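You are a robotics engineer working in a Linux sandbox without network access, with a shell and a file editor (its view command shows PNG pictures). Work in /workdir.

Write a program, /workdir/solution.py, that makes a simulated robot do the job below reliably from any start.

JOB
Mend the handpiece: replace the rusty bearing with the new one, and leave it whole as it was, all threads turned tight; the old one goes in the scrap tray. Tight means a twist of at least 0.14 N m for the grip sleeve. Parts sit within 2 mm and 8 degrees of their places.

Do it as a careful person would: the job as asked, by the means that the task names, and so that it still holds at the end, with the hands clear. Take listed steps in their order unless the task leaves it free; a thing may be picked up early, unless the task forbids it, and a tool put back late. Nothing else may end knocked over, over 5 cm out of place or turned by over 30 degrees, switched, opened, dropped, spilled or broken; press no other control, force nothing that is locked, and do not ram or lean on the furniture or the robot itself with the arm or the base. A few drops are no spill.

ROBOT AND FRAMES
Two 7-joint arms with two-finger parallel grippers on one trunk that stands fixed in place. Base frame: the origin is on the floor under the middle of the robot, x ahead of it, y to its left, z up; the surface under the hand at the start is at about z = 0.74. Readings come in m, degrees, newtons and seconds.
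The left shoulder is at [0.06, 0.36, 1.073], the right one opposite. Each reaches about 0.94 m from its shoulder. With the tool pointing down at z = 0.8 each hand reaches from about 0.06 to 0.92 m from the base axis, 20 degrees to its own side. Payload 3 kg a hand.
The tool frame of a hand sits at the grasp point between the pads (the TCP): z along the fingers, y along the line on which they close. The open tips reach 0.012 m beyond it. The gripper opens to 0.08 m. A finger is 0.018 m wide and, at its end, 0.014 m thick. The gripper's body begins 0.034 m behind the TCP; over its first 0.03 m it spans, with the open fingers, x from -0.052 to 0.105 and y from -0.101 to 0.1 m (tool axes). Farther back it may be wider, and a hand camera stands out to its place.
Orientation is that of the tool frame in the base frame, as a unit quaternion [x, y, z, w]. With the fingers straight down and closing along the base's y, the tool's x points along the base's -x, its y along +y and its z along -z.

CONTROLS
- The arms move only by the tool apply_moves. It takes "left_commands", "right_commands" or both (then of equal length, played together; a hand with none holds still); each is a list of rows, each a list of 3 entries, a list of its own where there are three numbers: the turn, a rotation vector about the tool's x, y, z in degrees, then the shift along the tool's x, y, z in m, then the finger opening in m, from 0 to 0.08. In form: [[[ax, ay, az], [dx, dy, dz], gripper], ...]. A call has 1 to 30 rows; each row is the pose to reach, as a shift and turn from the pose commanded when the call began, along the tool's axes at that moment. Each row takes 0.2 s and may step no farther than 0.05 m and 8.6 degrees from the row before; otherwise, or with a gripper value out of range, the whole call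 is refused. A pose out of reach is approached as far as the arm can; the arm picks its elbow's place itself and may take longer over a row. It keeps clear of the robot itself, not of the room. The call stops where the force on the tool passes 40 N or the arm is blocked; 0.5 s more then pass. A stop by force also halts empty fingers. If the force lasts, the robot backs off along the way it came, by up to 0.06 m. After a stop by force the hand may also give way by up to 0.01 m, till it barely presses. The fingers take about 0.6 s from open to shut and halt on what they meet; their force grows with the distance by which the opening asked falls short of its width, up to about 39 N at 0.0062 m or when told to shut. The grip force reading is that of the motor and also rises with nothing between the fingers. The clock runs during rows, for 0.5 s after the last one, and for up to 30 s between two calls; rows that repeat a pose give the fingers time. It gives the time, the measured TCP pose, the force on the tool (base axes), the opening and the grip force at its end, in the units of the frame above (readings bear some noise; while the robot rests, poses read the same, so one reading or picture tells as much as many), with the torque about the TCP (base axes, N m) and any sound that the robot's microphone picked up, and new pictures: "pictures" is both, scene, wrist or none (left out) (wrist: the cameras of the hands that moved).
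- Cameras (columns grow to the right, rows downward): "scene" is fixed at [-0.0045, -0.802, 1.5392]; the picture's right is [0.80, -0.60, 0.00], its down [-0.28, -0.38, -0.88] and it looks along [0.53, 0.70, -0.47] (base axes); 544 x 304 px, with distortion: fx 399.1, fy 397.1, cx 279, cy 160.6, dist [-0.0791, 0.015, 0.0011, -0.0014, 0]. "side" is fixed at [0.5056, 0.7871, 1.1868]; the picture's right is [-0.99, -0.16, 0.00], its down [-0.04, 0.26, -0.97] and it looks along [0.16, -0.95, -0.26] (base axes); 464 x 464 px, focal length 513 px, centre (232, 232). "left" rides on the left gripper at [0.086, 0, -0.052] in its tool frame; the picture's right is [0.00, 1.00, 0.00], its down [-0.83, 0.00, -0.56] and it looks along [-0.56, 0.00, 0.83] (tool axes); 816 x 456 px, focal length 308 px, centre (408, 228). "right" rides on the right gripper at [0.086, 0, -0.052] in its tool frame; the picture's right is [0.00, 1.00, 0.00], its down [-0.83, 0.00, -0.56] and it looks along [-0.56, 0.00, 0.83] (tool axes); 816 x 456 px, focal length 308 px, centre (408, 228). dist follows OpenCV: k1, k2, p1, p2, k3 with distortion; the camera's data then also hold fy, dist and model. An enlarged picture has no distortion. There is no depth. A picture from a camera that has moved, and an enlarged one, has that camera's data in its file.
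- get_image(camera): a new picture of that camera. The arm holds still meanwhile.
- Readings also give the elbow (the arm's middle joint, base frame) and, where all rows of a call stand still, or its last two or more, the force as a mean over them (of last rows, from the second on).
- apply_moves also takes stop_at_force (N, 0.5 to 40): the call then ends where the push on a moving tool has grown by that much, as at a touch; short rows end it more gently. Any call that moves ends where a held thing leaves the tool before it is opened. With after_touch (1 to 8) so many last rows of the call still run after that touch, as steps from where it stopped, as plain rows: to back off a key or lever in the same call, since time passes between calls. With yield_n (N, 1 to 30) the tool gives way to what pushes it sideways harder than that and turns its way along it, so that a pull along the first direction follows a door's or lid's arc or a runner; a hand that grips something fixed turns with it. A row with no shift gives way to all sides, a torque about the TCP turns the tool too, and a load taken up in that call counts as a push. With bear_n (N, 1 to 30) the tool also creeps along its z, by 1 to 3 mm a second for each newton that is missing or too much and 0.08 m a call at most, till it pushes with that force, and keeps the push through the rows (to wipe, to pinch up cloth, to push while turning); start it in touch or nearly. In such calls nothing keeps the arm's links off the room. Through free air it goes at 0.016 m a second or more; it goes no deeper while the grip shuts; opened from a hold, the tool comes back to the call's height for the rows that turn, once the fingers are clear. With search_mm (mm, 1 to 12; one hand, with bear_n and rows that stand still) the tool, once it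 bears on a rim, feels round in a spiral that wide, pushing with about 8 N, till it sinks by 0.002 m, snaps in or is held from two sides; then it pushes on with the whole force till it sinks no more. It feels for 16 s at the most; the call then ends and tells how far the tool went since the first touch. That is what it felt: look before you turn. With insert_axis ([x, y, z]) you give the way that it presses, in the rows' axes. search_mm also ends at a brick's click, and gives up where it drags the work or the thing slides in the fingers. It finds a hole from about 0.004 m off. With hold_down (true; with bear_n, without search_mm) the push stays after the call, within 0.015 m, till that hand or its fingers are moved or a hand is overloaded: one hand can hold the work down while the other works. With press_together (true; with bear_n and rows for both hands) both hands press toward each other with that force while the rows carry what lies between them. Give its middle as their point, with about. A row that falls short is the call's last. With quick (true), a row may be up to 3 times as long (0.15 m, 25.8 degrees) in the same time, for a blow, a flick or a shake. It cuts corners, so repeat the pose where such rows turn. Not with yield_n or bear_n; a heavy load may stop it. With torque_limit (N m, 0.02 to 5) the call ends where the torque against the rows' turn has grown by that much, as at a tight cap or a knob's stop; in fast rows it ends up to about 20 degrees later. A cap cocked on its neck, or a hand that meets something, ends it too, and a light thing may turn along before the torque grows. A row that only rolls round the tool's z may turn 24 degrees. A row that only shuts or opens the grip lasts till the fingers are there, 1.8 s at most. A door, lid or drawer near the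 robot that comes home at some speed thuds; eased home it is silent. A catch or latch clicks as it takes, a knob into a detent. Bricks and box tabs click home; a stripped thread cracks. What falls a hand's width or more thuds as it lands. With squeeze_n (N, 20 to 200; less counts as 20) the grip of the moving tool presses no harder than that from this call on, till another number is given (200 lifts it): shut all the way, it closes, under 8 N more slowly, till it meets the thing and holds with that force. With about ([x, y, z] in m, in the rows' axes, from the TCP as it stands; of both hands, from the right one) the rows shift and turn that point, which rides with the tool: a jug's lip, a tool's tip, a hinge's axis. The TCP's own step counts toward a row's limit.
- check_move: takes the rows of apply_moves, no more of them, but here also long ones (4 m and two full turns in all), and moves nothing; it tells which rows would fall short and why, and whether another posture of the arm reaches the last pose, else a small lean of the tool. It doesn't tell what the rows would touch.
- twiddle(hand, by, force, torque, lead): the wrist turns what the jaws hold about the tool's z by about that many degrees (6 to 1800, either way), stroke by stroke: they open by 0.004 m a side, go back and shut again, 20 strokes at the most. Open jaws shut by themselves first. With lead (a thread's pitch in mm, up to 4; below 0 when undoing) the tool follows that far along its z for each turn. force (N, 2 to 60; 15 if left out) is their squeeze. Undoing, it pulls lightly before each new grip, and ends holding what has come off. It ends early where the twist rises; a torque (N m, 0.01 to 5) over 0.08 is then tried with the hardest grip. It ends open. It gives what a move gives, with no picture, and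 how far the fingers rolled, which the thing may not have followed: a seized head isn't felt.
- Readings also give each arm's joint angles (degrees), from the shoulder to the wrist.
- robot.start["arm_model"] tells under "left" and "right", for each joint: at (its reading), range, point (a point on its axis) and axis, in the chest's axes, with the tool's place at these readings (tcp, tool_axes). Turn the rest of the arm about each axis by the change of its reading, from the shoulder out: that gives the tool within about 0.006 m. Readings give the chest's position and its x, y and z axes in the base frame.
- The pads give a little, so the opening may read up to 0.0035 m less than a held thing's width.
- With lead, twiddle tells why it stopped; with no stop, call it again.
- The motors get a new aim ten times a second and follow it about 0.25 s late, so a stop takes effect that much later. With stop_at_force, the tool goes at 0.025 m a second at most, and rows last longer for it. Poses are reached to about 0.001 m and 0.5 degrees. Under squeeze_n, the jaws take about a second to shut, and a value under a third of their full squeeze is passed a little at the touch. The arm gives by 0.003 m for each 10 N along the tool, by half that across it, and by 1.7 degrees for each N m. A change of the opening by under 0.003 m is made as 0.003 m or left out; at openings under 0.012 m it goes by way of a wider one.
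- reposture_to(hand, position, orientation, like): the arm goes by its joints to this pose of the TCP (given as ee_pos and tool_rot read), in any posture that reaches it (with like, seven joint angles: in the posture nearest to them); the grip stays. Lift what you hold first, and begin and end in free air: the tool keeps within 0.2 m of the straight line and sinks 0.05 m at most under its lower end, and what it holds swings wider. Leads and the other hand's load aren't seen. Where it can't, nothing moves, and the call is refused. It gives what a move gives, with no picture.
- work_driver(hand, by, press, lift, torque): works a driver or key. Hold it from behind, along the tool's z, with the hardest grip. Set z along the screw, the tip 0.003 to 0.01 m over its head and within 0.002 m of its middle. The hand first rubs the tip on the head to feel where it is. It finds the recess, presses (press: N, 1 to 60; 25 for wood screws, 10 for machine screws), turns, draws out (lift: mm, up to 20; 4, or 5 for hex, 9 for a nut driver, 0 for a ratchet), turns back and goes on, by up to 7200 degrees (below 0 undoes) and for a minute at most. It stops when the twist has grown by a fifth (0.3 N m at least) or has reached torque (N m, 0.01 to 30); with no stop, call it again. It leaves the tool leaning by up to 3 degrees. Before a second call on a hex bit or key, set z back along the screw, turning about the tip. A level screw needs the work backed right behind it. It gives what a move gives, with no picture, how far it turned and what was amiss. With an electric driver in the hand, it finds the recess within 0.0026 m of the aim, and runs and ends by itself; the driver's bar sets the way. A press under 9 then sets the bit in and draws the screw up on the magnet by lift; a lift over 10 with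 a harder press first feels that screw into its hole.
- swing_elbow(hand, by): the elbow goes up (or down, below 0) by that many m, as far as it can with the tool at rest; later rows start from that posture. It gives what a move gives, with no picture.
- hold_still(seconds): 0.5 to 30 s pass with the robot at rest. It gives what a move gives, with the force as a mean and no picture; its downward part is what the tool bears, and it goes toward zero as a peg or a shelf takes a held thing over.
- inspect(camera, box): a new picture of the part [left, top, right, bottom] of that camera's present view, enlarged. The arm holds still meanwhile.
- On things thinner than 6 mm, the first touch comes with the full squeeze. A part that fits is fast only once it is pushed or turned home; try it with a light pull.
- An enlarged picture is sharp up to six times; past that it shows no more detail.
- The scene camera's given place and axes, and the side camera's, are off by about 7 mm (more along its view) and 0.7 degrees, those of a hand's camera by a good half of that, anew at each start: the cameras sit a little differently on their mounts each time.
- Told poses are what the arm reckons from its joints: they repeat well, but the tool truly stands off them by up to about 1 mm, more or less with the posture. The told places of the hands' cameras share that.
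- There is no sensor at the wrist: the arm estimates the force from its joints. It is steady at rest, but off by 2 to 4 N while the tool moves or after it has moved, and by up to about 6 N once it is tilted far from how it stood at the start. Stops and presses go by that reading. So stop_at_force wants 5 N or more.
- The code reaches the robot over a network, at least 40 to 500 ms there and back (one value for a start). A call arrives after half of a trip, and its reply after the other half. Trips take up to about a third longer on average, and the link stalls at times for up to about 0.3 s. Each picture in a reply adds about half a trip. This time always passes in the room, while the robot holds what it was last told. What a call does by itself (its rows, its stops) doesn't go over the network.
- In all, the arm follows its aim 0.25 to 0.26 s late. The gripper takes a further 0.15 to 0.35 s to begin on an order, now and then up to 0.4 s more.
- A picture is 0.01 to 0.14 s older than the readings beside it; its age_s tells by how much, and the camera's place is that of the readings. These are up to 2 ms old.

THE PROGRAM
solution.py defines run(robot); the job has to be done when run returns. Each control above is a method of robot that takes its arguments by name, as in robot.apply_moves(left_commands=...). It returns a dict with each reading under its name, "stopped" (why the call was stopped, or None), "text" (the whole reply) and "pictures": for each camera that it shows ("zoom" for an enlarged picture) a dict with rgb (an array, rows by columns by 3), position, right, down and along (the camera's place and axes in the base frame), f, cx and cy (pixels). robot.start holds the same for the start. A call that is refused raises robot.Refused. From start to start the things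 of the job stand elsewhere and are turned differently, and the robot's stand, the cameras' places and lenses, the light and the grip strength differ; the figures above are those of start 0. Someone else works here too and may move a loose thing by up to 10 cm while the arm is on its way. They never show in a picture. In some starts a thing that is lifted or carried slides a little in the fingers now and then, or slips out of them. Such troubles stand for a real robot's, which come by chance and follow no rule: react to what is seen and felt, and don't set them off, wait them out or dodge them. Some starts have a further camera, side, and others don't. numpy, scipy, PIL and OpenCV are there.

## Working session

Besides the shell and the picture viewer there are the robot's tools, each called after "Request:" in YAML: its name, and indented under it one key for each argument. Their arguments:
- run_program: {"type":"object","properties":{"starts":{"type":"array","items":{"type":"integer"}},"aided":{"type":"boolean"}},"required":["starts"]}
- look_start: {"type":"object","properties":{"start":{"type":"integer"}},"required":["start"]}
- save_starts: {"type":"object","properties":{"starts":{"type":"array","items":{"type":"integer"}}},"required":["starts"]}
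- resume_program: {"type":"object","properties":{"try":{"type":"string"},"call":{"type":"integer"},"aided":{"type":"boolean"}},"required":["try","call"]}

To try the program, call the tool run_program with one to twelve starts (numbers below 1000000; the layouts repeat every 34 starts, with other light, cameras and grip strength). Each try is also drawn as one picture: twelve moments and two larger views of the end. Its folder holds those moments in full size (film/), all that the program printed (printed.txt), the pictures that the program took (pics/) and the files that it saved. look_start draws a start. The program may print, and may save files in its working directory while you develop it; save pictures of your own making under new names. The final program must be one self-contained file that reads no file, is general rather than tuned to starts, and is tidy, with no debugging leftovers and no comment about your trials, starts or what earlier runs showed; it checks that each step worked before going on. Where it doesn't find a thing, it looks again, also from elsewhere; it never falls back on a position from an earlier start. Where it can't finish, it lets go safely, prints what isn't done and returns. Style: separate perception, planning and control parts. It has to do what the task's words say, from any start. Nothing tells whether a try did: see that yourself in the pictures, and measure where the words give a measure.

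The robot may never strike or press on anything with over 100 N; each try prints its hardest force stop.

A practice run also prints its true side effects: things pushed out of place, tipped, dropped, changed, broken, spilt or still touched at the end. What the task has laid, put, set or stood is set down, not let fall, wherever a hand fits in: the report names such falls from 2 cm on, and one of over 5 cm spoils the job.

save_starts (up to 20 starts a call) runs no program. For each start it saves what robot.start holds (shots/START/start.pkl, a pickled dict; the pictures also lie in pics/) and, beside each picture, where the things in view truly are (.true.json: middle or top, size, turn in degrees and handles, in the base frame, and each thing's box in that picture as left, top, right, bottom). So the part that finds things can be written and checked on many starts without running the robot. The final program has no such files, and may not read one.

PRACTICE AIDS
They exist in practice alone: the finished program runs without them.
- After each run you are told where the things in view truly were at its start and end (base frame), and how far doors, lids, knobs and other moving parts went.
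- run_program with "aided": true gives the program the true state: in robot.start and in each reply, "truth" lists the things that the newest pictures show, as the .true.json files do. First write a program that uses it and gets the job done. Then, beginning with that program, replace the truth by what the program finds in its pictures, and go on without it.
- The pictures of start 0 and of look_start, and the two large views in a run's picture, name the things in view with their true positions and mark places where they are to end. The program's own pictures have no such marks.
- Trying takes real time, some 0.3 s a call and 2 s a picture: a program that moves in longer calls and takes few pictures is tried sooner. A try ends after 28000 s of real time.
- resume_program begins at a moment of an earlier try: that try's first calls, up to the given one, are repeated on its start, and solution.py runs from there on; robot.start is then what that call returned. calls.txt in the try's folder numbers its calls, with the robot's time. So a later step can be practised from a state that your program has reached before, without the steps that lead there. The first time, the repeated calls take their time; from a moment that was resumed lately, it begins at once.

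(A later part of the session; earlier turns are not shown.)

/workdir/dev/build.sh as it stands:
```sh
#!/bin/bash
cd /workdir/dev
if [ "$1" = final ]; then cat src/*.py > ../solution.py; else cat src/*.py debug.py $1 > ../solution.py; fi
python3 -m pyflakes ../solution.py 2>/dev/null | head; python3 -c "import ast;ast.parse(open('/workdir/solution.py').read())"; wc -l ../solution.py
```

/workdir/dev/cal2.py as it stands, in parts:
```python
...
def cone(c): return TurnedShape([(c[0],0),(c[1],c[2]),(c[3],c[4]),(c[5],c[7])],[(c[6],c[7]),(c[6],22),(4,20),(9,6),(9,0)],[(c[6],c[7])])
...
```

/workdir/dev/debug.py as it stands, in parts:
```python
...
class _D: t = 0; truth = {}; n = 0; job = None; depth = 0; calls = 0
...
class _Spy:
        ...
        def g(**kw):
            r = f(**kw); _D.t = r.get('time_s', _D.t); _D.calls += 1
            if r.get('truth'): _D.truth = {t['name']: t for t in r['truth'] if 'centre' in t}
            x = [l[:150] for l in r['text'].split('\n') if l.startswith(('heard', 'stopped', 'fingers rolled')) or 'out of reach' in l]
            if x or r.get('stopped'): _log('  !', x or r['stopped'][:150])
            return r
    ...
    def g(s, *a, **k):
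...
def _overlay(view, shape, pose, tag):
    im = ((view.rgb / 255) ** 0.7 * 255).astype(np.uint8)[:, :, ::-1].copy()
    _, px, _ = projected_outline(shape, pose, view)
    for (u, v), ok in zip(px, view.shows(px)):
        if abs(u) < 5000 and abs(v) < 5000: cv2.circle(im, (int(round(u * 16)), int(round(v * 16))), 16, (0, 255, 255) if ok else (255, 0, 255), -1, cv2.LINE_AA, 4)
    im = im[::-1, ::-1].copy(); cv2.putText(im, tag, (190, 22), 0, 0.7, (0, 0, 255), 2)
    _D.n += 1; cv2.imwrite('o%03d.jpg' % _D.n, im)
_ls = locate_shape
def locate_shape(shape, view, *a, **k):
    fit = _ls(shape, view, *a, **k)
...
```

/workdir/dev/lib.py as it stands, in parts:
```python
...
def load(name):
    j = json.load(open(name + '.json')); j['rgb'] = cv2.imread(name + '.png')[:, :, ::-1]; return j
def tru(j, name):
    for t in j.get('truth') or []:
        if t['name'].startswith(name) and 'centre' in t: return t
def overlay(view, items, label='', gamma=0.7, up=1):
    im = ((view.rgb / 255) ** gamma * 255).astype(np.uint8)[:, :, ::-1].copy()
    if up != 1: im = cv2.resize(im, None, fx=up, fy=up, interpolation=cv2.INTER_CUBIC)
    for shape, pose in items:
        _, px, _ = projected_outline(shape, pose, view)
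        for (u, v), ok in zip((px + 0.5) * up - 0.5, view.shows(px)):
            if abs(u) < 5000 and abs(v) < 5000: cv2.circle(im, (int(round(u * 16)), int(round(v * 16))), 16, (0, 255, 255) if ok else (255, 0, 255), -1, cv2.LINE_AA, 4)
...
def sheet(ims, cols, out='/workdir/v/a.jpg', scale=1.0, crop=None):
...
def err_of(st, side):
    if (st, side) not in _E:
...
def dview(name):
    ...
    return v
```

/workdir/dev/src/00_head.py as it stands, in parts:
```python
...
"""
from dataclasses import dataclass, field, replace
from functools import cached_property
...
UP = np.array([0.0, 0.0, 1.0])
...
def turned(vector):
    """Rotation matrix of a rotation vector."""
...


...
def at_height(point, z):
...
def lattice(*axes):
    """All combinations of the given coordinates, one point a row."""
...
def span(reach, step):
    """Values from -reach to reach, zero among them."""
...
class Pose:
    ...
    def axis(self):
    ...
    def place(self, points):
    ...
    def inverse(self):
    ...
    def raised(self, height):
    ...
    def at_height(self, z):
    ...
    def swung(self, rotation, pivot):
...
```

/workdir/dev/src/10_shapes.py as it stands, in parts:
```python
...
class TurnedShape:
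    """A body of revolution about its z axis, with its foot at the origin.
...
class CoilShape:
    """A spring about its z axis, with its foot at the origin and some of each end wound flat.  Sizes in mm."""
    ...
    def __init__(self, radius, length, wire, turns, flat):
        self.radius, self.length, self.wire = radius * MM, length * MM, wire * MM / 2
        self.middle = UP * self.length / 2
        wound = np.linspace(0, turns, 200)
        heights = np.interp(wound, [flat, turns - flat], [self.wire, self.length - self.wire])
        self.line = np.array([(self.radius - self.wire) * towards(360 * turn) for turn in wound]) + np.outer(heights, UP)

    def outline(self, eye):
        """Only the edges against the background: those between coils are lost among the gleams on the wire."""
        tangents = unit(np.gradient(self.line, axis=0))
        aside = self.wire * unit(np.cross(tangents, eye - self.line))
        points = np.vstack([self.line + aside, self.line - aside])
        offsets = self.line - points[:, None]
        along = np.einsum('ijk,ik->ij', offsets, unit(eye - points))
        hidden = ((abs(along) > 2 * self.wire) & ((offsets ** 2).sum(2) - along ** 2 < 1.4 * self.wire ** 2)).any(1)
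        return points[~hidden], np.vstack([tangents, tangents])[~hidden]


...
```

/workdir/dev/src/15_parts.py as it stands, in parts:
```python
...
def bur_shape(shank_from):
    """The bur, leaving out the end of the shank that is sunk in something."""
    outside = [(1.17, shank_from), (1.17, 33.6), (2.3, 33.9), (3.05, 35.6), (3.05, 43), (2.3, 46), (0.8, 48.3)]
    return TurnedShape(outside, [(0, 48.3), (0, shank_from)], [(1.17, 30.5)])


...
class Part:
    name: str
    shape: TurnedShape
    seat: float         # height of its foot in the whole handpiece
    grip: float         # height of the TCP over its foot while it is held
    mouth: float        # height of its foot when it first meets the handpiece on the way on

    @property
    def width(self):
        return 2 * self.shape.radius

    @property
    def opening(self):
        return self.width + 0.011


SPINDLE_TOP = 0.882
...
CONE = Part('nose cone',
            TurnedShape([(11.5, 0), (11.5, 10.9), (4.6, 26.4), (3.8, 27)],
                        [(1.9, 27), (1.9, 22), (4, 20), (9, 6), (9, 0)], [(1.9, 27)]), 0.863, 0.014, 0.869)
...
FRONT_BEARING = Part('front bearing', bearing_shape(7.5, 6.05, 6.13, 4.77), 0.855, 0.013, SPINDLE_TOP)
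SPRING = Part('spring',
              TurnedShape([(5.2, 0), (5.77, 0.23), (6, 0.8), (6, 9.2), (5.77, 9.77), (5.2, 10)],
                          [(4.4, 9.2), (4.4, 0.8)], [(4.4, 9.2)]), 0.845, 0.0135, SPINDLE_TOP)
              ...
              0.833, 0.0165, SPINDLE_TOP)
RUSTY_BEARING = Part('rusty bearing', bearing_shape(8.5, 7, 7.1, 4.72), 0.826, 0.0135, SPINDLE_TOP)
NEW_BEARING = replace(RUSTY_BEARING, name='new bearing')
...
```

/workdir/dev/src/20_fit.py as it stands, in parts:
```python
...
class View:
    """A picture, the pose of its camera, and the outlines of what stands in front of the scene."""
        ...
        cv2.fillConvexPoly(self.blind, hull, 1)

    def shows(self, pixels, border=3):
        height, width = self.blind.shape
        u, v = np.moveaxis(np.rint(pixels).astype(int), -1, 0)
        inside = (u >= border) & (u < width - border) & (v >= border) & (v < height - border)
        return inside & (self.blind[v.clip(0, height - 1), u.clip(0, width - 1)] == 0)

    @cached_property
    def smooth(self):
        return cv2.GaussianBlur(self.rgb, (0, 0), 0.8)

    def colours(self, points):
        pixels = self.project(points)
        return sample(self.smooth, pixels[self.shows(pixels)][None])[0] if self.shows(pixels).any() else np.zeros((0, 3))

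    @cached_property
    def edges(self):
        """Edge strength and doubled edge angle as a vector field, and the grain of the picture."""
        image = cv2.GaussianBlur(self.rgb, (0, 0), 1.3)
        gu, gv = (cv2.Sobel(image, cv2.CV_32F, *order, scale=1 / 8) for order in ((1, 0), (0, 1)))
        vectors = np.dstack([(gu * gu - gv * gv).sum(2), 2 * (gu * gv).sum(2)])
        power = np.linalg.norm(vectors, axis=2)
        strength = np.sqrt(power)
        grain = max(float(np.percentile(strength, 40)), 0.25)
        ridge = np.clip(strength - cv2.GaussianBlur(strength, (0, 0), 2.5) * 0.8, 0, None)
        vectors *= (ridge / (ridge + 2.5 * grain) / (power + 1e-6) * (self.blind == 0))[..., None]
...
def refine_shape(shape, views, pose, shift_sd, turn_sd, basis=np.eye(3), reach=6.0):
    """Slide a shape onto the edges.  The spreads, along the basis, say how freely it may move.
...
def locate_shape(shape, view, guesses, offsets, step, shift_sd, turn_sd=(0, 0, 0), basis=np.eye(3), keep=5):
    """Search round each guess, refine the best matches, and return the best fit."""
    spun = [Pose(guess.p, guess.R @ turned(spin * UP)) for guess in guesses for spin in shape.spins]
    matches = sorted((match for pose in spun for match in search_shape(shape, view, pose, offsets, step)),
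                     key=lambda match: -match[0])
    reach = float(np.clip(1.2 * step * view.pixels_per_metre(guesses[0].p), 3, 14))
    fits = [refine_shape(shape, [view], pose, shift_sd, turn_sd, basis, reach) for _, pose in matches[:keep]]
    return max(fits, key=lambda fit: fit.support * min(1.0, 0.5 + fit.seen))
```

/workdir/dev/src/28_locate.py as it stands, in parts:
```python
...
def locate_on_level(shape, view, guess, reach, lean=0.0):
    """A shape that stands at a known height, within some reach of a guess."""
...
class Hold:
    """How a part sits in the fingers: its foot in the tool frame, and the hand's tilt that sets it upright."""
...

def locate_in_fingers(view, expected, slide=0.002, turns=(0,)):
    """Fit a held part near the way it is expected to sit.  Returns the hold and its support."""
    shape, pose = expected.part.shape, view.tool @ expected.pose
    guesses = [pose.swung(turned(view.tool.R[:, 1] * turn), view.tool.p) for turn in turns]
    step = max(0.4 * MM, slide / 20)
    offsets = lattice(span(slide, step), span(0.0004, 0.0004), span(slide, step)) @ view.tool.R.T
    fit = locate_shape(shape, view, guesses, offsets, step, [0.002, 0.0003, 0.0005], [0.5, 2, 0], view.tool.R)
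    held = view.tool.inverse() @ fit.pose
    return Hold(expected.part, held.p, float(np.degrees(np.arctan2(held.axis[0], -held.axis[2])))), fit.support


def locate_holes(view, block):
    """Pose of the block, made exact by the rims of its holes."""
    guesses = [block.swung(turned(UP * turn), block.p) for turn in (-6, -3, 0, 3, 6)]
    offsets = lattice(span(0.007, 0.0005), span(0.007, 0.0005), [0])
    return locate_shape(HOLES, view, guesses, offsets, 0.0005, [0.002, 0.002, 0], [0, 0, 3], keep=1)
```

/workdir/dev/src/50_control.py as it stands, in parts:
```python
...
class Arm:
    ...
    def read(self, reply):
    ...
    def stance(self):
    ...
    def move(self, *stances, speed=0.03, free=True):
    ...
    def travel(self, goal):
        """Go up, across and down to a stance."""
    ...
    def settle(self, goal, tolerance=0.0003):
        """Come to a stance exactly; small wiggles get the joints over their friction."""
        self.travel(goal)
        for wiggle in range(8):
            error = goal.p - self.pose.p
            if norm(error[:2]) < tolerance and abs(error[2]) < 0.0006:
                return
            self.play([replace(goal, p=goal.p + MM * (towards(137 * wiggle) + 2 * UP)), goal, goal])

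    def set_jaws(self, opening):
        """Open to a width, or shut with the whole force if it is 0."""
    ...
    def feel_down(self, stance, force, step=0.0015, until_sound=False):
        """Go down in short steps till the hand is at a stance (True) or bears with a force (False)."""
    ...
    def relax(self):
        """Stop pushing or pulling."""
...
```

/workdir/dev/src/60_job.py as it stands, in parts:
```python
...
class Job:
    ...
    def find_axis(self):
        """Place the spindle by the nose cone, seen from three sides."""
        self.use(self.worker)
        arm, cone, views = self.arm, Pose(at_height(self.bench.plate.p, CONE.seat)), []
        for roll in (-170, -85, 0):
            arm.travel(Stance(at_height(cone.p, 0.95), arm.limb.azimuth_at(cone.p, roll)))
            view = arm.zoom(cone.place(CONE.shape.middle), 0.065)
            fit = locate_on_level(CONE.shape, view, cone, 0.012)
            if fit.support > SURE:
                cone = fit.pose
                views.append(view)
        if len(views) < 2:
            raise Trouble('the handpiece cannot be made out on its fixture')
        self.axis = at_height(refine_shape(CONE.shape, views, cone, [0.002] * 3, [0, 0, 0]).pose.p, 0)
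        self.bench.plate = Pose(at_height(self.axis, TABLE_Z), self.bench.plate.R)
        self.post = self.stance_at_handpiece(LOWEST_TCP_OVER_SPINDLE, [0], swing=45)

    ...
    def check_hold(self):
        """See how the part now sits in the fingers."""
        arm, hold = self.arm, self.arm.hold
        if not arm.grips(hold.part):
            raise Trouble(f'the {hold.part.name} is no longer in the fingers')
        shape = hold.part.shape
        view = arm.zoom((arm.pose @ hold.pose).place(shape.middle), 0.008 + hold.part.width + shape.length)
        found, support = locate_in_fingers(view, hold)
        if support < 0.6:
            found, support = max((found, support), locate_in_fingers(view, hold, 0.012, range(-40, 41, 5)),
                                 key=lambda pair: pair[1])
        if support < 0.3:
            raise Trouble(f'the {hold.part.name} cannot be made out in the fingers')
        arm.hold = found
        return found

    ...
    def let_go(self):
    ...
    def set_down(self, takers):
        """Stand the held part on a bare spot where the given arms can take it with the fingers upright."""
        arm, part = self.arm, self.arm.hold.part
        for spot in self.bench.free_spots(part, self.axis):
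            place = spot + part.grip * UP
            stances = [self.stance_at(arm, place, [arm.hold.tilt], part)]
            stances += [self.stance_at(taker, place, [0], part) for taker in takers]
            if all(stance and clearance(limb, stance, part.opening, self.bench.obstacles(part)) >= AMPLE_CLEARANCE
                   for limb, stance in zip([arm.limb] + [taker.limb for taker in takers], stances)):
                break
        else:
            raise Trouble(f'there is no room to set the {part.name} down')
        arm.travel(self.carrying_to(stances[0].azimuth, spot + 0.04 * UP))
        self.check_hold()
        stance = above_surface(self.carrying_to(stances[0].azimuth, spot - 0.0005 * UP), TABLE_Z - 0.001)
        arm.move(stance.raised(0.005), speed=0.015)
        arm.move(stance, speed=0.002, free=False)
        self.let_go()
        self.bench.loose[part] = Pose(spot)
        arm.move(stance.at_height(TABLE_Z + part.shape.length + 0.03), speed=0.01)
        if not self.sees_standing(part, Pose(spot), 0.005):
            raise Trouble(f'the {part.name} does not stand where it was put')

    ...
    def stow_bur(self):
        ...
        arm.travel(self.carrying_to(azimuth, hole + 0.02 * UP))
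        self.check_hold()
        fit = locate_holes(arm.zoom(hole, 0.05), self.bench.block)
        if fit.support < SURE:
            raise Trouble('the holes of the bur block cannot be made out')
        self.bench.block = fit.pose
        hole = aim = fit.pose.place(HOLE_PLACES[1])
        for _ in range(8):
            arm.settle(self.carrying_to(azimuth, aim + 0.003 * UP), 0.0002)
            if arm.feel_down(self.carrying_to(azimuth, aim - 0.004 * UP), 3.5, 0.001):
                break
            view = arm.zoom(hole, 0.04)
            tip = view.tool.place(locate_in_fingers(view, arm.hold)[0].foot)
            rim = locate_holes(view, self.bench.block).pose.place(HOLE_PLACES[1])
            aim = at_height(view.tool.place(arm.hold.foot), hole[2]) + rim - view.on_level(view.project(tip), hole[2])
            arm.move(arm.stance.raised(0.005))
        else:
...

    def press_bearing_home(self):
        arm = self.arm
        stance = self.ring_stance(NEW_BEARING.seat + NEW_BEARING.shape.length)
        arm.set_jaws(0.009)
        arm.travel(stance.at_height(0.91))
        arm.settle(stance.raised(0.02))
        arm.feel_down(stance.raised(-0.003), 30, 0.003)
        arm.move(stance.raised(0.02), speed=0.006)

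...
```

View /workdir/v/a.jpg

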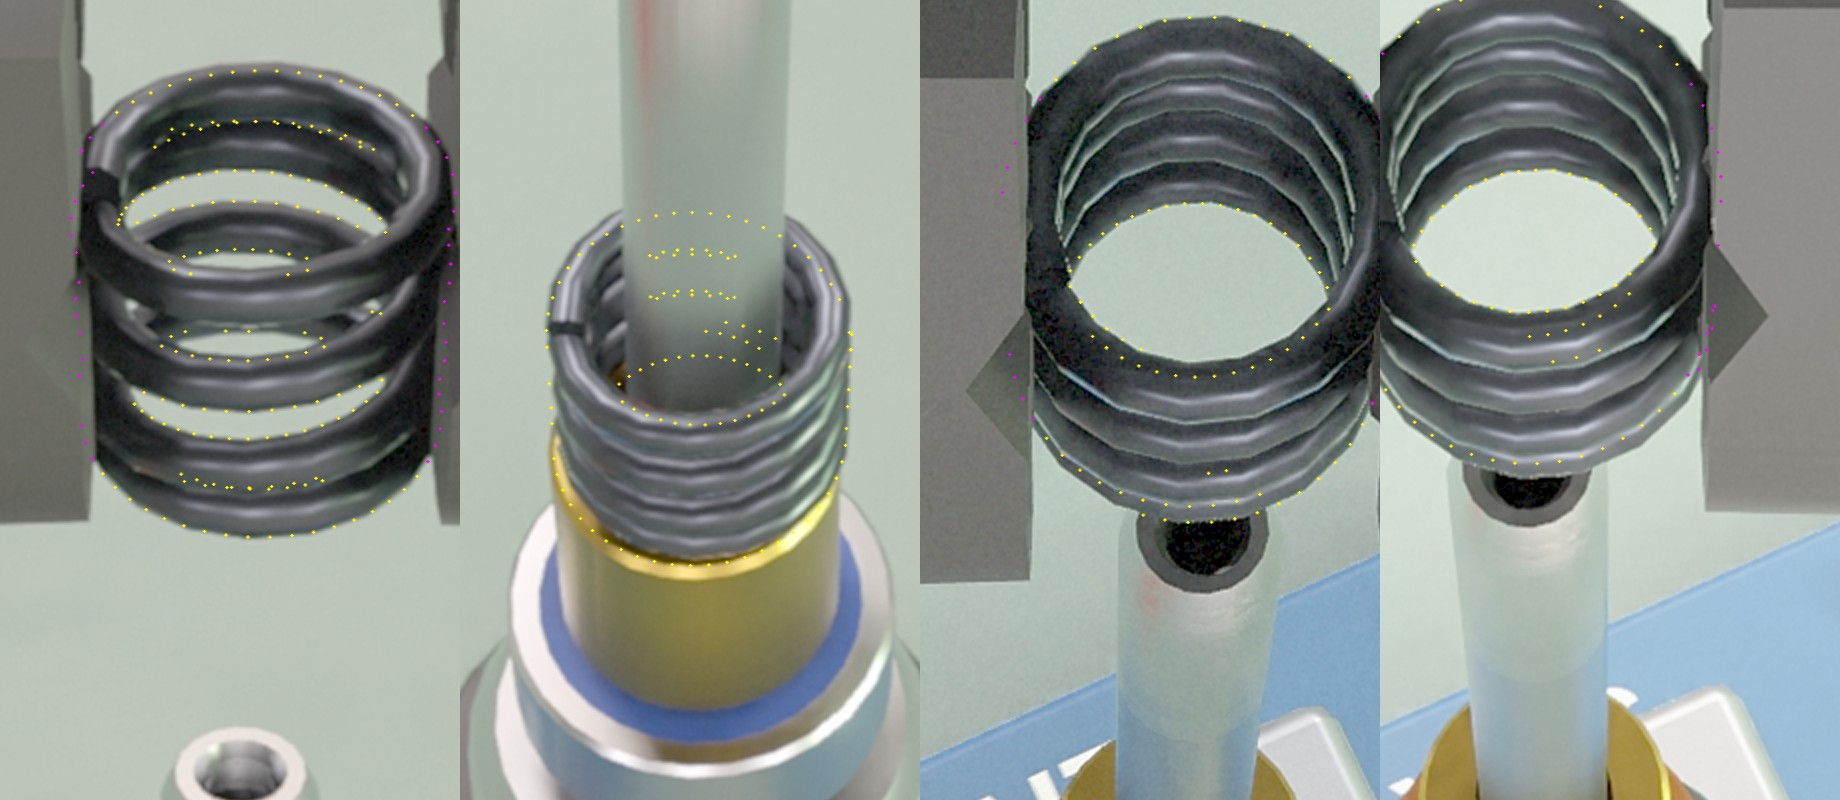

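```bash
cd /workdir/dev; python3 - <<'E'
s=open('src/10_shapes.py').read()
s=s.replace("[self.wire, self.length - self.wire])","[1.4 * self.wire, self.length - 1.4 * self.wire])")
s=s.replace('"""Only the edges against the background: those between coils are lost among the gleams on the wire."""','"""Points and tangents of the edges that stand against the background."""')
open('src/10_shapes.py','w').write(s)
s=open('src/00_head.py').read()
s=s.replace("from dataclasses import","from copy import copy\nfrom dataclasses import")
open('src/00_head.py','w').write(s)
s=open('src/20_fit.py').read()
s=s.replace('''    @cached_property
    def smooth(self):''','''    @cached_property
    def without_gleams(self):
        """The same view with all dark things in one flat shade."""
        view = copy(self)
        view.rgb = np.maximum(self.rgb, 0.62 * np.percentile(self.rgb, 70))
        for name in ('smooth', 'edges'):
            vars(view).pop(name, None)
        return view

    @cached_property
    def smooth(self):''')
s=s.replace('''    spun = [Pose(guess.p''','''    if isinstance(shape, CoilShape):
        view = view.without_gleams
    spun = [Pose(guess.p''')
open('src/20_fit.py','w').write(s)
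s=open('src/15_parts.py').read()
a=s.index("SPRING = Part"); b=s.index("RUSTY_BEARING =")
s=s[:a]+'''SPRING = Part('spring', CoilShape(5.95, 10, 1.47, 4, 0.6), 0.845, 0.0135, SPINDLE_TOP)
SPACER = Part('spacer',
              TurnedShape([(5.7, 0), (6, 0.3), (6, 11.7), (5.7, 12)], [(3.27, 12), (3.27, 0)],
                          [(3.27, 12), (5.7, 12), (6, 11.7)]), 0.833, 0.0165, SPINDLE_TOP)
'''+s[b:]
s=s.replace('''    outside = [(1.17, shank_from), (1.17, 33.6), (2.3, 33.9), (3.05, 35.6), (3.05, 43), (2.3, 46), (0.8, 48.3)]
    return TurnedShape(outside, [(0, 48.3), (0, shank_from)], [(1.17, 30.5)])''','''    head = [(2.1, 33.9), (3, 35.3), (3, 43.3), (2.48, 45.5), (1.64, 47.5), (0.86, 48.8)]
    return TurnedShape([(1.17, shank_from), (1.17, 33.8)] + head, [(0, 48.8), (0, shank_from)], [(1.17, 30.4)])''')
s=s.replace("    shape: TurnedShape\n","    shape: object\n")
open('src/15_parts.py','w').write(s)
s=open('src/28_locate.py').read()
a=s.index("def locate_in_fingers"); b=s.index("def locate_holes")
s=s[:a]+'''def locate_in_fingers(view, expected):
    """Fit a held part, which may have slid or tipped.  Returns the hold and its support."""
    shape, pose, tool = expected.part.shape, view.tool @ expected.pose, view.tool
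    frame = np.column_stack([np.cross(tool.R[:, 1], pose.axis), tool.R[:, 1], pose.axis])
    fine = span(0.0004, 0.0004)
    fit = locate_shape(shape, view, [pose], lattice([0], fine, span(0.0016, 0.0004)) @ frame.T, 0.0004,
                       [0.0002, 0.0003, 0.001], [0.5, 1.5, 0], frame)
    if fit.support < 0.6:
        guesses = [pose.swung(turned(tool.R[:, 1] * turn), tool.place([0, 0, 0.006])) for turn in range(-42, 43, 6)]
        offsets = lattice(span(0.0015, 0.0005), fine, np.arange(-0.014, 0.005, 0.0005)) @ frame.T
        other = locate_shape(shape, view, guesses, offsets, 0.0005, [0.001, 0.0003, 0.001], [0.5, 3, 0], frame, 10)
        fit = other if other.support > fit.support + 0.12 else fit
    held = tool.inverse() @ fit.pose
    return Hold(expected.part, held.p, float(np.degrees(np.arctan2(held.axis[0], -held.axis[2])))), fit.support


'''+s[b:]
s=s.replace("[0, 0, 3], keep=1)","[0, 0, 3])")
open('src/28_locate.py','w').write(s)
s=open('src/60_job.py').read()
s=s.replace('''        if support < 0.6:
            found, support = max((found, support), locate_in_fingers(view, hold, 0.012, range(-40, 41, 5)),
                                 key=lambda pair: pair[1])
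''','')
s=s.replace('''        arm.set_jaws(0.009)
        arm.travel(stance.at_height(0.91))
        arm.settle(stance.raised(0.02))
''','''        arm.travel(stance.at_height(SPINDLE_TOP + 0.02))
        arm.set_jaws(0.0095)
        arm.settle(stance.at_height(SPINDLE_TOP + 0.02))
        arm.move(stance.at_height(max(stance.p[2], arm_z) + 0.004), speed=0.008)
''').replace("def press_bearing_home(self):\n        arm = self.arm\n","def press_bearing_home(self):\n        arm = self.arm\n        arm_z = arm.pose.p[2] + 0.008\n")
s=s.replace("aim + 0.003 * UP), 0.0002)","aim + 0.003 * UP))")
s=s.replace("self.axis = at_height(refine_shape(CONE.shape, views, cone, [0.002] * 3, [0, 0, 0]).pose.p, 0)","self.axis = at_height(cone.p + refine_shape(CONE.shape, views, cone, [0.002] * 3, [0, 0, 0]).pose.p, 0) / 2")
s=s.replace('''        arm.move(stance.raised(0.005), speed=0.015)
        arm.move(stance, speed=0.002, free=False)
        self.let_go()''','''        arm.move(stance.raised(0.004), speed=0.015)
        arm.feel_down(stance.raised(-0.001), 3)
        arm.relax()
        self.let_go()''')
open('src/60_job.py','w').write(s)
s=open('src/50_control.py').read()
s=s.replace("for wiggle in range(8):","for wiggle in range(6):")
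open('src/50_control.py','w').write(s)
s=open('debug.py').read()
s=s.replace("    _D.n += 1; cv2.imwrite('o%03d.jpg' % _D.n, im)","""    _D.n += 1; cv2.imwrite('o%03d.jpg' % _D.n, im)
    import pickle
    pickle.dump(dict(png=cv2.imencode('.png', view.rgb.astype(np.uint8))[1], blind=cv2.imencode('.png', view.blind)[1], told=(view.told.p, view.told.R), camera=(view.camera.p, view.camera.R), f=view.f, centre=view.centre, tint=view.table_tint, truth=_D.truth, pose=(pose.p, pose.R)), open('o%03d.pkl' % _D.n, 'wb'))""")
open('debug.py','w').write(s)
E
cat >> lib.py <<'E'
def oview(run, n):
    d = pickle.load(open(glob.glob('/workdir/runs/%s*/o%03d.pkl' % (run, n))[0], 'rb')); R = d['told'][1]
    v = View(dict(rgb=cv2.imdecode(d['png'], -1), position=d['told'][0], right=R[:, 0], down=R[:, 1], along=R[:, 2], f=d['f'], cx=d['centre'][0] + .5, cy=d['centre'][1] + .5))
    v.camera = Pose(*d['camera']); v.blind = cv2.imdecode(d['blind'], -1); v.table_tint = d['tint']; v.truth = d['truth']; v.fit = Pose(*d['pose']); return v
E
cat > t2.py <<'E'
from lib import *
V=[dview(f) for f in ['023_start16/spring_held','023_start16/spring_on','019_start0/spring_held','019_start6/spring_held']]
for n in (160,162,168):
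    j=load('/workdir/runs/027_start0/pics/%d_zoom'%n); v=View(j,err_of(0,'left')); v.j={'truth':[{'name':'prel','centre':{160:[.69,.07,.85],162:[.731,.196,.792],168:[.718,.191,.745]}[n]}]}; 
    if n==168: V.append(v)
ims=[]
import time
for v in V:
    s=SPRING.shape; g=Pose(np.array(tru(v.j,'prel')['centre'])-s.middle); t=time.time()
    f=locate_on_level(s,v,g,.005); print(f.support,(f.pose.p-g.p)*1e3,time.time()-t); ims.append(overlay(v,[(s,f.pose)]))
sheet(ims,5,crop=300)
E
python3 t2.py; ./build.sh
```

```text
0.35090367181558163 [ 0.898  0.434 -0.016] 0.25541043281555176
0.3255852631857218 [ 1.06  -0.308  0.   ] 0.2171633243560791
0.5706640201342068 [ 1.171 -0.128 -0.002] 0.20839691162109375
0.5397907222827855 [-1.469 -0.054 -0.01 ] 0.20347976684570312
0.3232914143829527 [-2.968 -1.561 -0.004] 0.23988008499145508
1557 ../solution.py
```

```bash
cd /workdir; ls; ls dev dev/src; wc -l dev/src/*.py; cat dev/build.sh
```

```text
dev
last.sh
mont.py
ov.py
pics
runs
shots
solution.py
start0
v
dev:
base.py
build.sh
cal1.py
cal2.py
cal3.py
cal4.py
cal5.py
cal6.py
cal7.py
debug.py
lib.py
mk.sh
mounts.json
src
t.py
t1.py
t2.py
t_tear.py

dev/src:
00_head.py
10_shapes.py
15_parts.py
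20_fit.py
25_table.py
28_locate.py
40_plan.py
50_control.py
60_job.py
  113 dev/src/00_head.py
  129 dev/src/10_shapes.py
   58 dev/src/15_parts.py
  180 dev/src/20_fit.py
  127 dev/src/25_table.py
   61 dev/src/28_locate.py
  183 dev/src/40_plan.py
  175 dev/src/50_control.py
  460 dev/src/60_job.py
 1486 total
#!/bin/bash
cd /workdir/dev
if [ "$1" = final ]; then cat src/*.py > ../solution.py; else cat src/*.py debug.py $1 > ../solution.py; fi
python3 -m pyflakes ../solution.py 2>/dev/null | head; python3 -c "import ast;ast.parse(open('/workdir/solution.py').read())"; wc -l ../solution.py
```

```bash
cd /workdir; cat dev/src/00_head.py dev/src/10_shapes.py dev/src/15_parts.py
```

```text
"""Replace the rusty bearing of a handpiece and leave the handpiece whole.

The file has five parts: geometry and the shapes of the things, perception, planning, control,
and the job itself.  Lengths are in metres and angles in degrees unless a name says otherwise.
"""
from copy import copy
from dataclasses import dataclass, field, replace
from functools import cached_property

import cv2
import numpy as np
from scipy import ndimage
from scipy.spatial.transform import Rotation

# ======================================================================================
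# Geometry
# ======================================================================================

MM = 0.001
UP = np.array([0.0, 0.0, 1.0])
TABLE_Z = 0.74


def unit(v):
    v = np.asarray(v, float)
    return v / np.maximum(np.linalg.norm(v, axis=-1, keepdims=True), 1e-12)


def norm(v):
    return float(np.linalg.norm(v))


def turned(vector):
    """Rotation matrix of a rotation vector."""
    return Rotation.from_rotvec(vector, degrees=True).as_matrix()


def turn_of(matrix):
    """Rotation vector of a rotation matrix."""
    return Rotation.from_matrix(matrix).as_rotvec(degrees=True)


def angle_between(a, b):
    return float(np.degrees(np.arccos(np.clip(unit(a) @ unit(b), -1, 1))))


def aligning(a, b):
    """The smallest rotation that takes the direction a to the direction b."""
    pivot = np.cross(a, b)
    if norm(pivot) < 1e-9:
        pivot = np.cross(a, [0.3, 0.5, 0.8])
    return turned(unit(pivot) * angle_between(a, b))


def at_height(point, z):
    return np.array([point[0], point[1], z], float)


def heading(vector):
    return float(np.degrees(np.arctan2(vector[1], vector[0])))


def towards(angle):
    return np.array([np.cos(np.radians(angle)), np.sin(np.radians(angle)), 0.0])


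def wrapped(angle):
    return (angle + 180.0) % 360.0 - 180.0


def lattice(*axes):
    """All combinations of the given coordinates, one point a row."""
    return np.stack(np.meshgrid(*axes, indexing='ij'), -1).reshape(-1, len(axes)).astype(float)


def span(reach, step):
    """Values from -reach to reach, zero among them."""
    count = int(round(reach / step))
    return np.arange(-count, count + 1) * step


@dataclass(frozen=True)
class Pose:
    p: np.ndarray
    R: np.ndarray = field(default_factory=lambda: np.eye(3))

    @property
    def axis(self):
        return self.R[:, 2]

    def place(self, points):
        return np.asarray(points, float) @ self.R.T + self.p

    def local(self, points):
        return (np.asarray(points, float) - self.p) @ self.R

    def inverse(self):
        return Pose(-self.p @ self.R, self.R.T)

    def __matmul__(self, other):
        return Pose(self.place(other.p), self.R @ other.R)

    def shifted(self, vector):
        return Pose(self.p + vector, self.R)

    def raised(self, height):
        return self.shifted(height * UP)

    def at_height(self, z):
        return Pose(at_height(self.p, z), self.R)

    def swung(self, rotation, pivot):
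        return Pose(pivot + rotation @ (self.p - pivot), rotation @ self.R)


# ======================================================================================
# Shapes
# ======================================================================================

class TurnedShape:
    """A body of revolution about its z axis, with its foot at the origin.

    All lists hold (radius, height) in mm: `outside` runs up the outside, `bore` down the
    inside, and `rings` are further circles that show as edges.
    """
    CELL = 0.1 * MM
    spins, spin_sd, size_sd = [0], 0.0, 0.015

    def __init__(self, outside, bore, rings):
        self.outside = np.array(outside, float) * MM
        self.rings = np.array(rings, float).reshape(-1, 2) * MM
        self.radius, self.length = self.outside.max(0)
        self.middle = UP * self.length / 2
        self.spacing = float(np.clip(self.radius / 9, 0.45 * MM, 1.2 * MM))
        section = np.vstack([self.outside, np.array(bore, float) * MM])
        section[section[:, 0] == 0, 0] = -MM
        solid = np.zeros((int(self.length / self.CELL) + 6, int(self.radius / self.CELL) + 6), np.uint8)
        cv2.fillPoly(solid, [np.rint(section / self.CELL).astype(np.int32) + (0, 2)], 1)
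        self.solid = cv2.erode(solid, np.ones((5, 5), np.uint8)) > 0

    def contains(self, points):
        column = (np.hypot(points[..., 0], points[..., 1]) / self.CELL + 0.5).astype(int)
        row = (points[..., 2] / self.CELL + 2.5).astype(int)
        return self.solid[row.clip(0, self.solid.shape[0] - 1), column.clip(0, self.solid.shape[1] - 1)]

    def arc(self, radius, height, start, end):
        count = int(round(abs(end - start) * radius / self.spacing))
        angles = start + (np.arange(count) + 0.5) / max(count, 1) * (end - start)
        cos, sin = np.cos(angles), np.sin(angles)
        return np.column_stack([radius * cos, radius * sin, height + 0 * cos]), np.column_stack([-sin, cos, 0 * cos])

    def silhouette(self, eye):
        """Lines along the flanks where they turn away from the eye, joined by arcs."""
        bearing, distance = np.arctan2(eye[1], eye[0]), max(np.hypot(eye[0], eye[1]), 1e-6)
        corners = np.vstack([[0, self.outside[0, 1]], self.outside, [0, self.length]])
        pieces, previous = [], None
        for (r0, h0), (r1, h1) in zip(corners, corners[1:]):
            cosine = (r0 + (r1 - r0) / max(h1 - h0, 1e-9) * (eye[2] - h0)) / distance
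            half = np.arccos(np.clip(cosine, -1, 1))
            for sign in (-1, 1):
                if previous is not None:
                    pieces.append(self.arc(r0, h0, bearing + sign * previous, bearing + sign * half))
                if abs(cosine) < 0.99:
                    outward = towards(np.degrees(bearing + sign * half))
                    pieces.append(straight(r0 * outward + h0 * UP, r1 * outward + h1 * UP, 1.3 * self.spacing))
            previous = half
        return pieces

    def outline(self, eye):
        """Points and tangents of the edges that can be seen from a place."""
        pieces = self.silhouette(eye) + [self.arc(radius, height, 0, 2 * np.pi) for radius, height in self.rings]
        points, tangents = (np.vstack(column) for column in zip(*pieces))
        depths = np.arange(0.6 * MM, min(self.length + 2 * self.radius, 0.04), 0.7 * MM)
        hidden = self.contains(points[:, None] + depths[:, None] * unit(eye - points)[:, None]).any(1)
        return points[~hidden], tangents[~hidden]


class CoilShape:
    """A spring about its z axis, with its foot at the origin and some of each end wound flat.  Sizes in mm."""
    spins, spin_sd, size_sd = range(0, 360, 45), 20.0, 0.015

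    def __init__(self, radius, length, wire, turns, flat):
        self.radius, self.length, self.wire = radius * MM, length * MM, wire * MM / 2
        self.middle = UP * self.length / 2
        wound = np.linspace(0, turns, 200)
        heights = np.interp(wound, [flat, turns - flat], [1.4 * self.wire, self.length - 1.4 * self.wire])
        self.line = np.array([(self.radius - self.wire) * towards(360 * turn) for turn in wound]) + np.outer(heights, UP)

    def outline(self, eye):
        """Points and tangents of the edges that stand against the background."""
        tangents = unit(np.gradient(self.line, axis=0))
        aside = self.wire * unit(np.cross(tangents, eye - self.line))
        points = np.vstack([self.line + aside, self.line - aside])
        offsets = self.line - points[:, None]
        along = np.einsum('ijk,ik->ij', offsets, unit(eye - points))
        hidden = ((abs(along) > 2 * self.wire) & ((offsets ** 2).sum(2) - along ** 2 < 1.4 * self.wire ** 2)).any(1)
        return points[~hidden], np.vstack([tangents, tangents])[~hidden]


class WireShape:
    """A shape given by pieces of edge that are always in sight."""
    spins, spin_sd, size_sd = [0], 0.0, 0.0

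    def __init__(self, pieces):
        self.points, self.tangents = (np.vstack(column) for column in zip(*pieces))
        self.middle = self.points.mean(0)

    def outline(self, eye):
        return self.points, self.tangents


def straight(start, end, spacing):
    """Points and tangents along a straight edge."""
    count = int(round(norm(end - start) / spacing))
    shares = (np.arange(count)[:, None] + 0.5) / max(count, 1)
    return start + shares * (end - start), np.tile(unit(end - start), (count, 1))


# Edges of one fingertip in the tool frame (mm), with y counted from the face of its pad.
FINGER_EDGES = np.array([
    [(9.09, 9.52, -5.0), (9.09, 9.48, 9.0)], [(9.09, 14.46, -5.0), (9.09, 14.24, 9.0)],
    [(-6.5, 8.0, -6.18), (9.0, 8.03, -6.18)], [(-6.76, 0.8, -6.5), (-7.16, 8.0, -6.5)],
    [(8.75, 1.0, -5.36), (8.75, 8.3, -5.39)], [(8.75, 1.0, 9.67), (8.75, 14.0, 9.95)]]) * MM
FINGER_BLOCKS = [lattice((-9.3, 9.3), (-0.4, 15), (-6.5, 10)) * MM,
                 np.vstack([lattice((-10, 10), (8, 17), [-6]), lattice((-10, 10), (19, 28), [-30])]) * MM]
CAMERA_MOUNT = Pose(np.array([86.6, 0, -52.4]) * MM,
                    Rotation.from_matrix([[0, -0.8263, -0.5633], [1, 0, 0], [0, -0.5633, 0.8263]]).as_matrix())


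def on_both_fingers(points, opening):
    return [(points + (0, opening / 2, 0)) * (1, side, 1) for side in (1, -1)]


def finger_shape(opening):
    return WireShape([straight(*edge, 0.7 * MM) for edges in on_both_fingers(FINGER_EDGES, opening) for edge in edges])


# Length, width and height of the larger things.
PLATE_SIZE = (0.100, 0.075, 0.005)
BLOCK_SIZE = (0.060, 0.034, 0.020)
TRAY_SIZE = (0.100, 0.080, 0.022)
CARD_SIZE = (0.420, 0.193, 0.265)


def bearing_shape(radius, height, seal_outer, seal_inner):
    edge = radius - 0.27
    return TurnedShape([(edge, 0), (radius, 0.27), (radius, height - 0.27), (edge, height)],
                       [(3.2, height), (3.2, 0)], [(ring, height) for ring in (edge, seal_outer, seal_inner, 3.2)])


def bur_shape(shank_from):
    """The bur, leaving out the end of the shank that is sunk in something."""
    head = [(2.1, 33.9), (3, 35.3), (3, 43.3), (2.48, 45.5), (1.64, 47.5), (0.86, 48.8)]
    return TurnedShape([(1.17, shank_from), (1.17, 33.8)] + head, [(0, 48.8), (0, shank_from)], [(1.17, 30.4)])


@dataclass(frozen=True, eq=False)
class Part:
    name: str
    shape: object
    seat: float         # height of its foot in the whole handpiece
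    grip: float         # height of the TCP over its foot while it is held
    mouth: float        # height of its foot when it first meets the handpiece on the way on

    @property
    def width(self):
        return 2 * self.shape.radius

    @property
    def opening(self):
        return self.width + 0.011


SPINDLE_TOP = 0.882
HANDPIECE_TOP = 0.917
LOWEST_TCP_OVER_SPINDLE = 0.8485
HOLE_DEPTH = 0.015
TRAY_FLOOR = 0.744
CARD_LEAN = 30.0

BUR = Part('bur', bur_shape(0), 0.868, 0.0425, 0.890)
CONE = Part('nose cone',
            TurnedShape([(11.5, 0), (11.5, 10.9), (4.6, 26.4), (3.8, 27)],
                        [(1.9, 27), (1.9, 22), (4, 20), (9, 6), (9, 0)], [(1.9, 27)]), 0.863, 0.014, 0.869)
SLEEVE = Part('grip sleeve',
              TurnedShape([(13.5, 0), (13.5, 23.2), (11.46, 48), (8.96, 48), (8.96, 54)],
                          [(7.85, 54), (7.85, 40), (11, 10), (11, 0)],
                          [(11.46, 48), (8.96, 48), (8.96, 54), (7.85, 54)]), 0.815, 0.0355, 0.833)
FRONT_BEARING = Part('front bearing', bearing_shape(7.5, 6.05, 6.13, 4.77), 0.855, 0.013, SPINDLE_TOP)
SPRING = Part('spring', CoilShape(5.95, 10, 1.47, 4, 0.6), 0.845, 0.0135, SPINDLE_TOP)
SPACER = Part('spacer',
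              TurnedShape([(5.7, 0), (6, 0.3), (6, 11.7), (5.7, 12)], [(3.27, 12), (3.27, 0)],
                          [(3.27, 12), (5.7, 12), (6, 11.7)]), 0.833, 0.0165, SPINDLE_TOP)
RUSTY_BEARING = Part('rusty bearing', bearing_shape(8.5, 7, 7.1, 4.72), 0.826, 0.0135, SPINDLE_TOP)
NEW_BEARING = replace(RUSTY_BEARING, name='new bearing')

SUNK_BUR = bur_shape(23)
HOLE_PLACES = lattice([-0.018, 0, 0.018], [0], [BLOCK_SIZE[2]])
HOLES = WireShape([(place + points, tangents) for place in HOLE_PLACES
                   for points, tangents in [SUNK_BUR.arc(1.75 * MM, 0, 0, 2 * np.pi)]])
```

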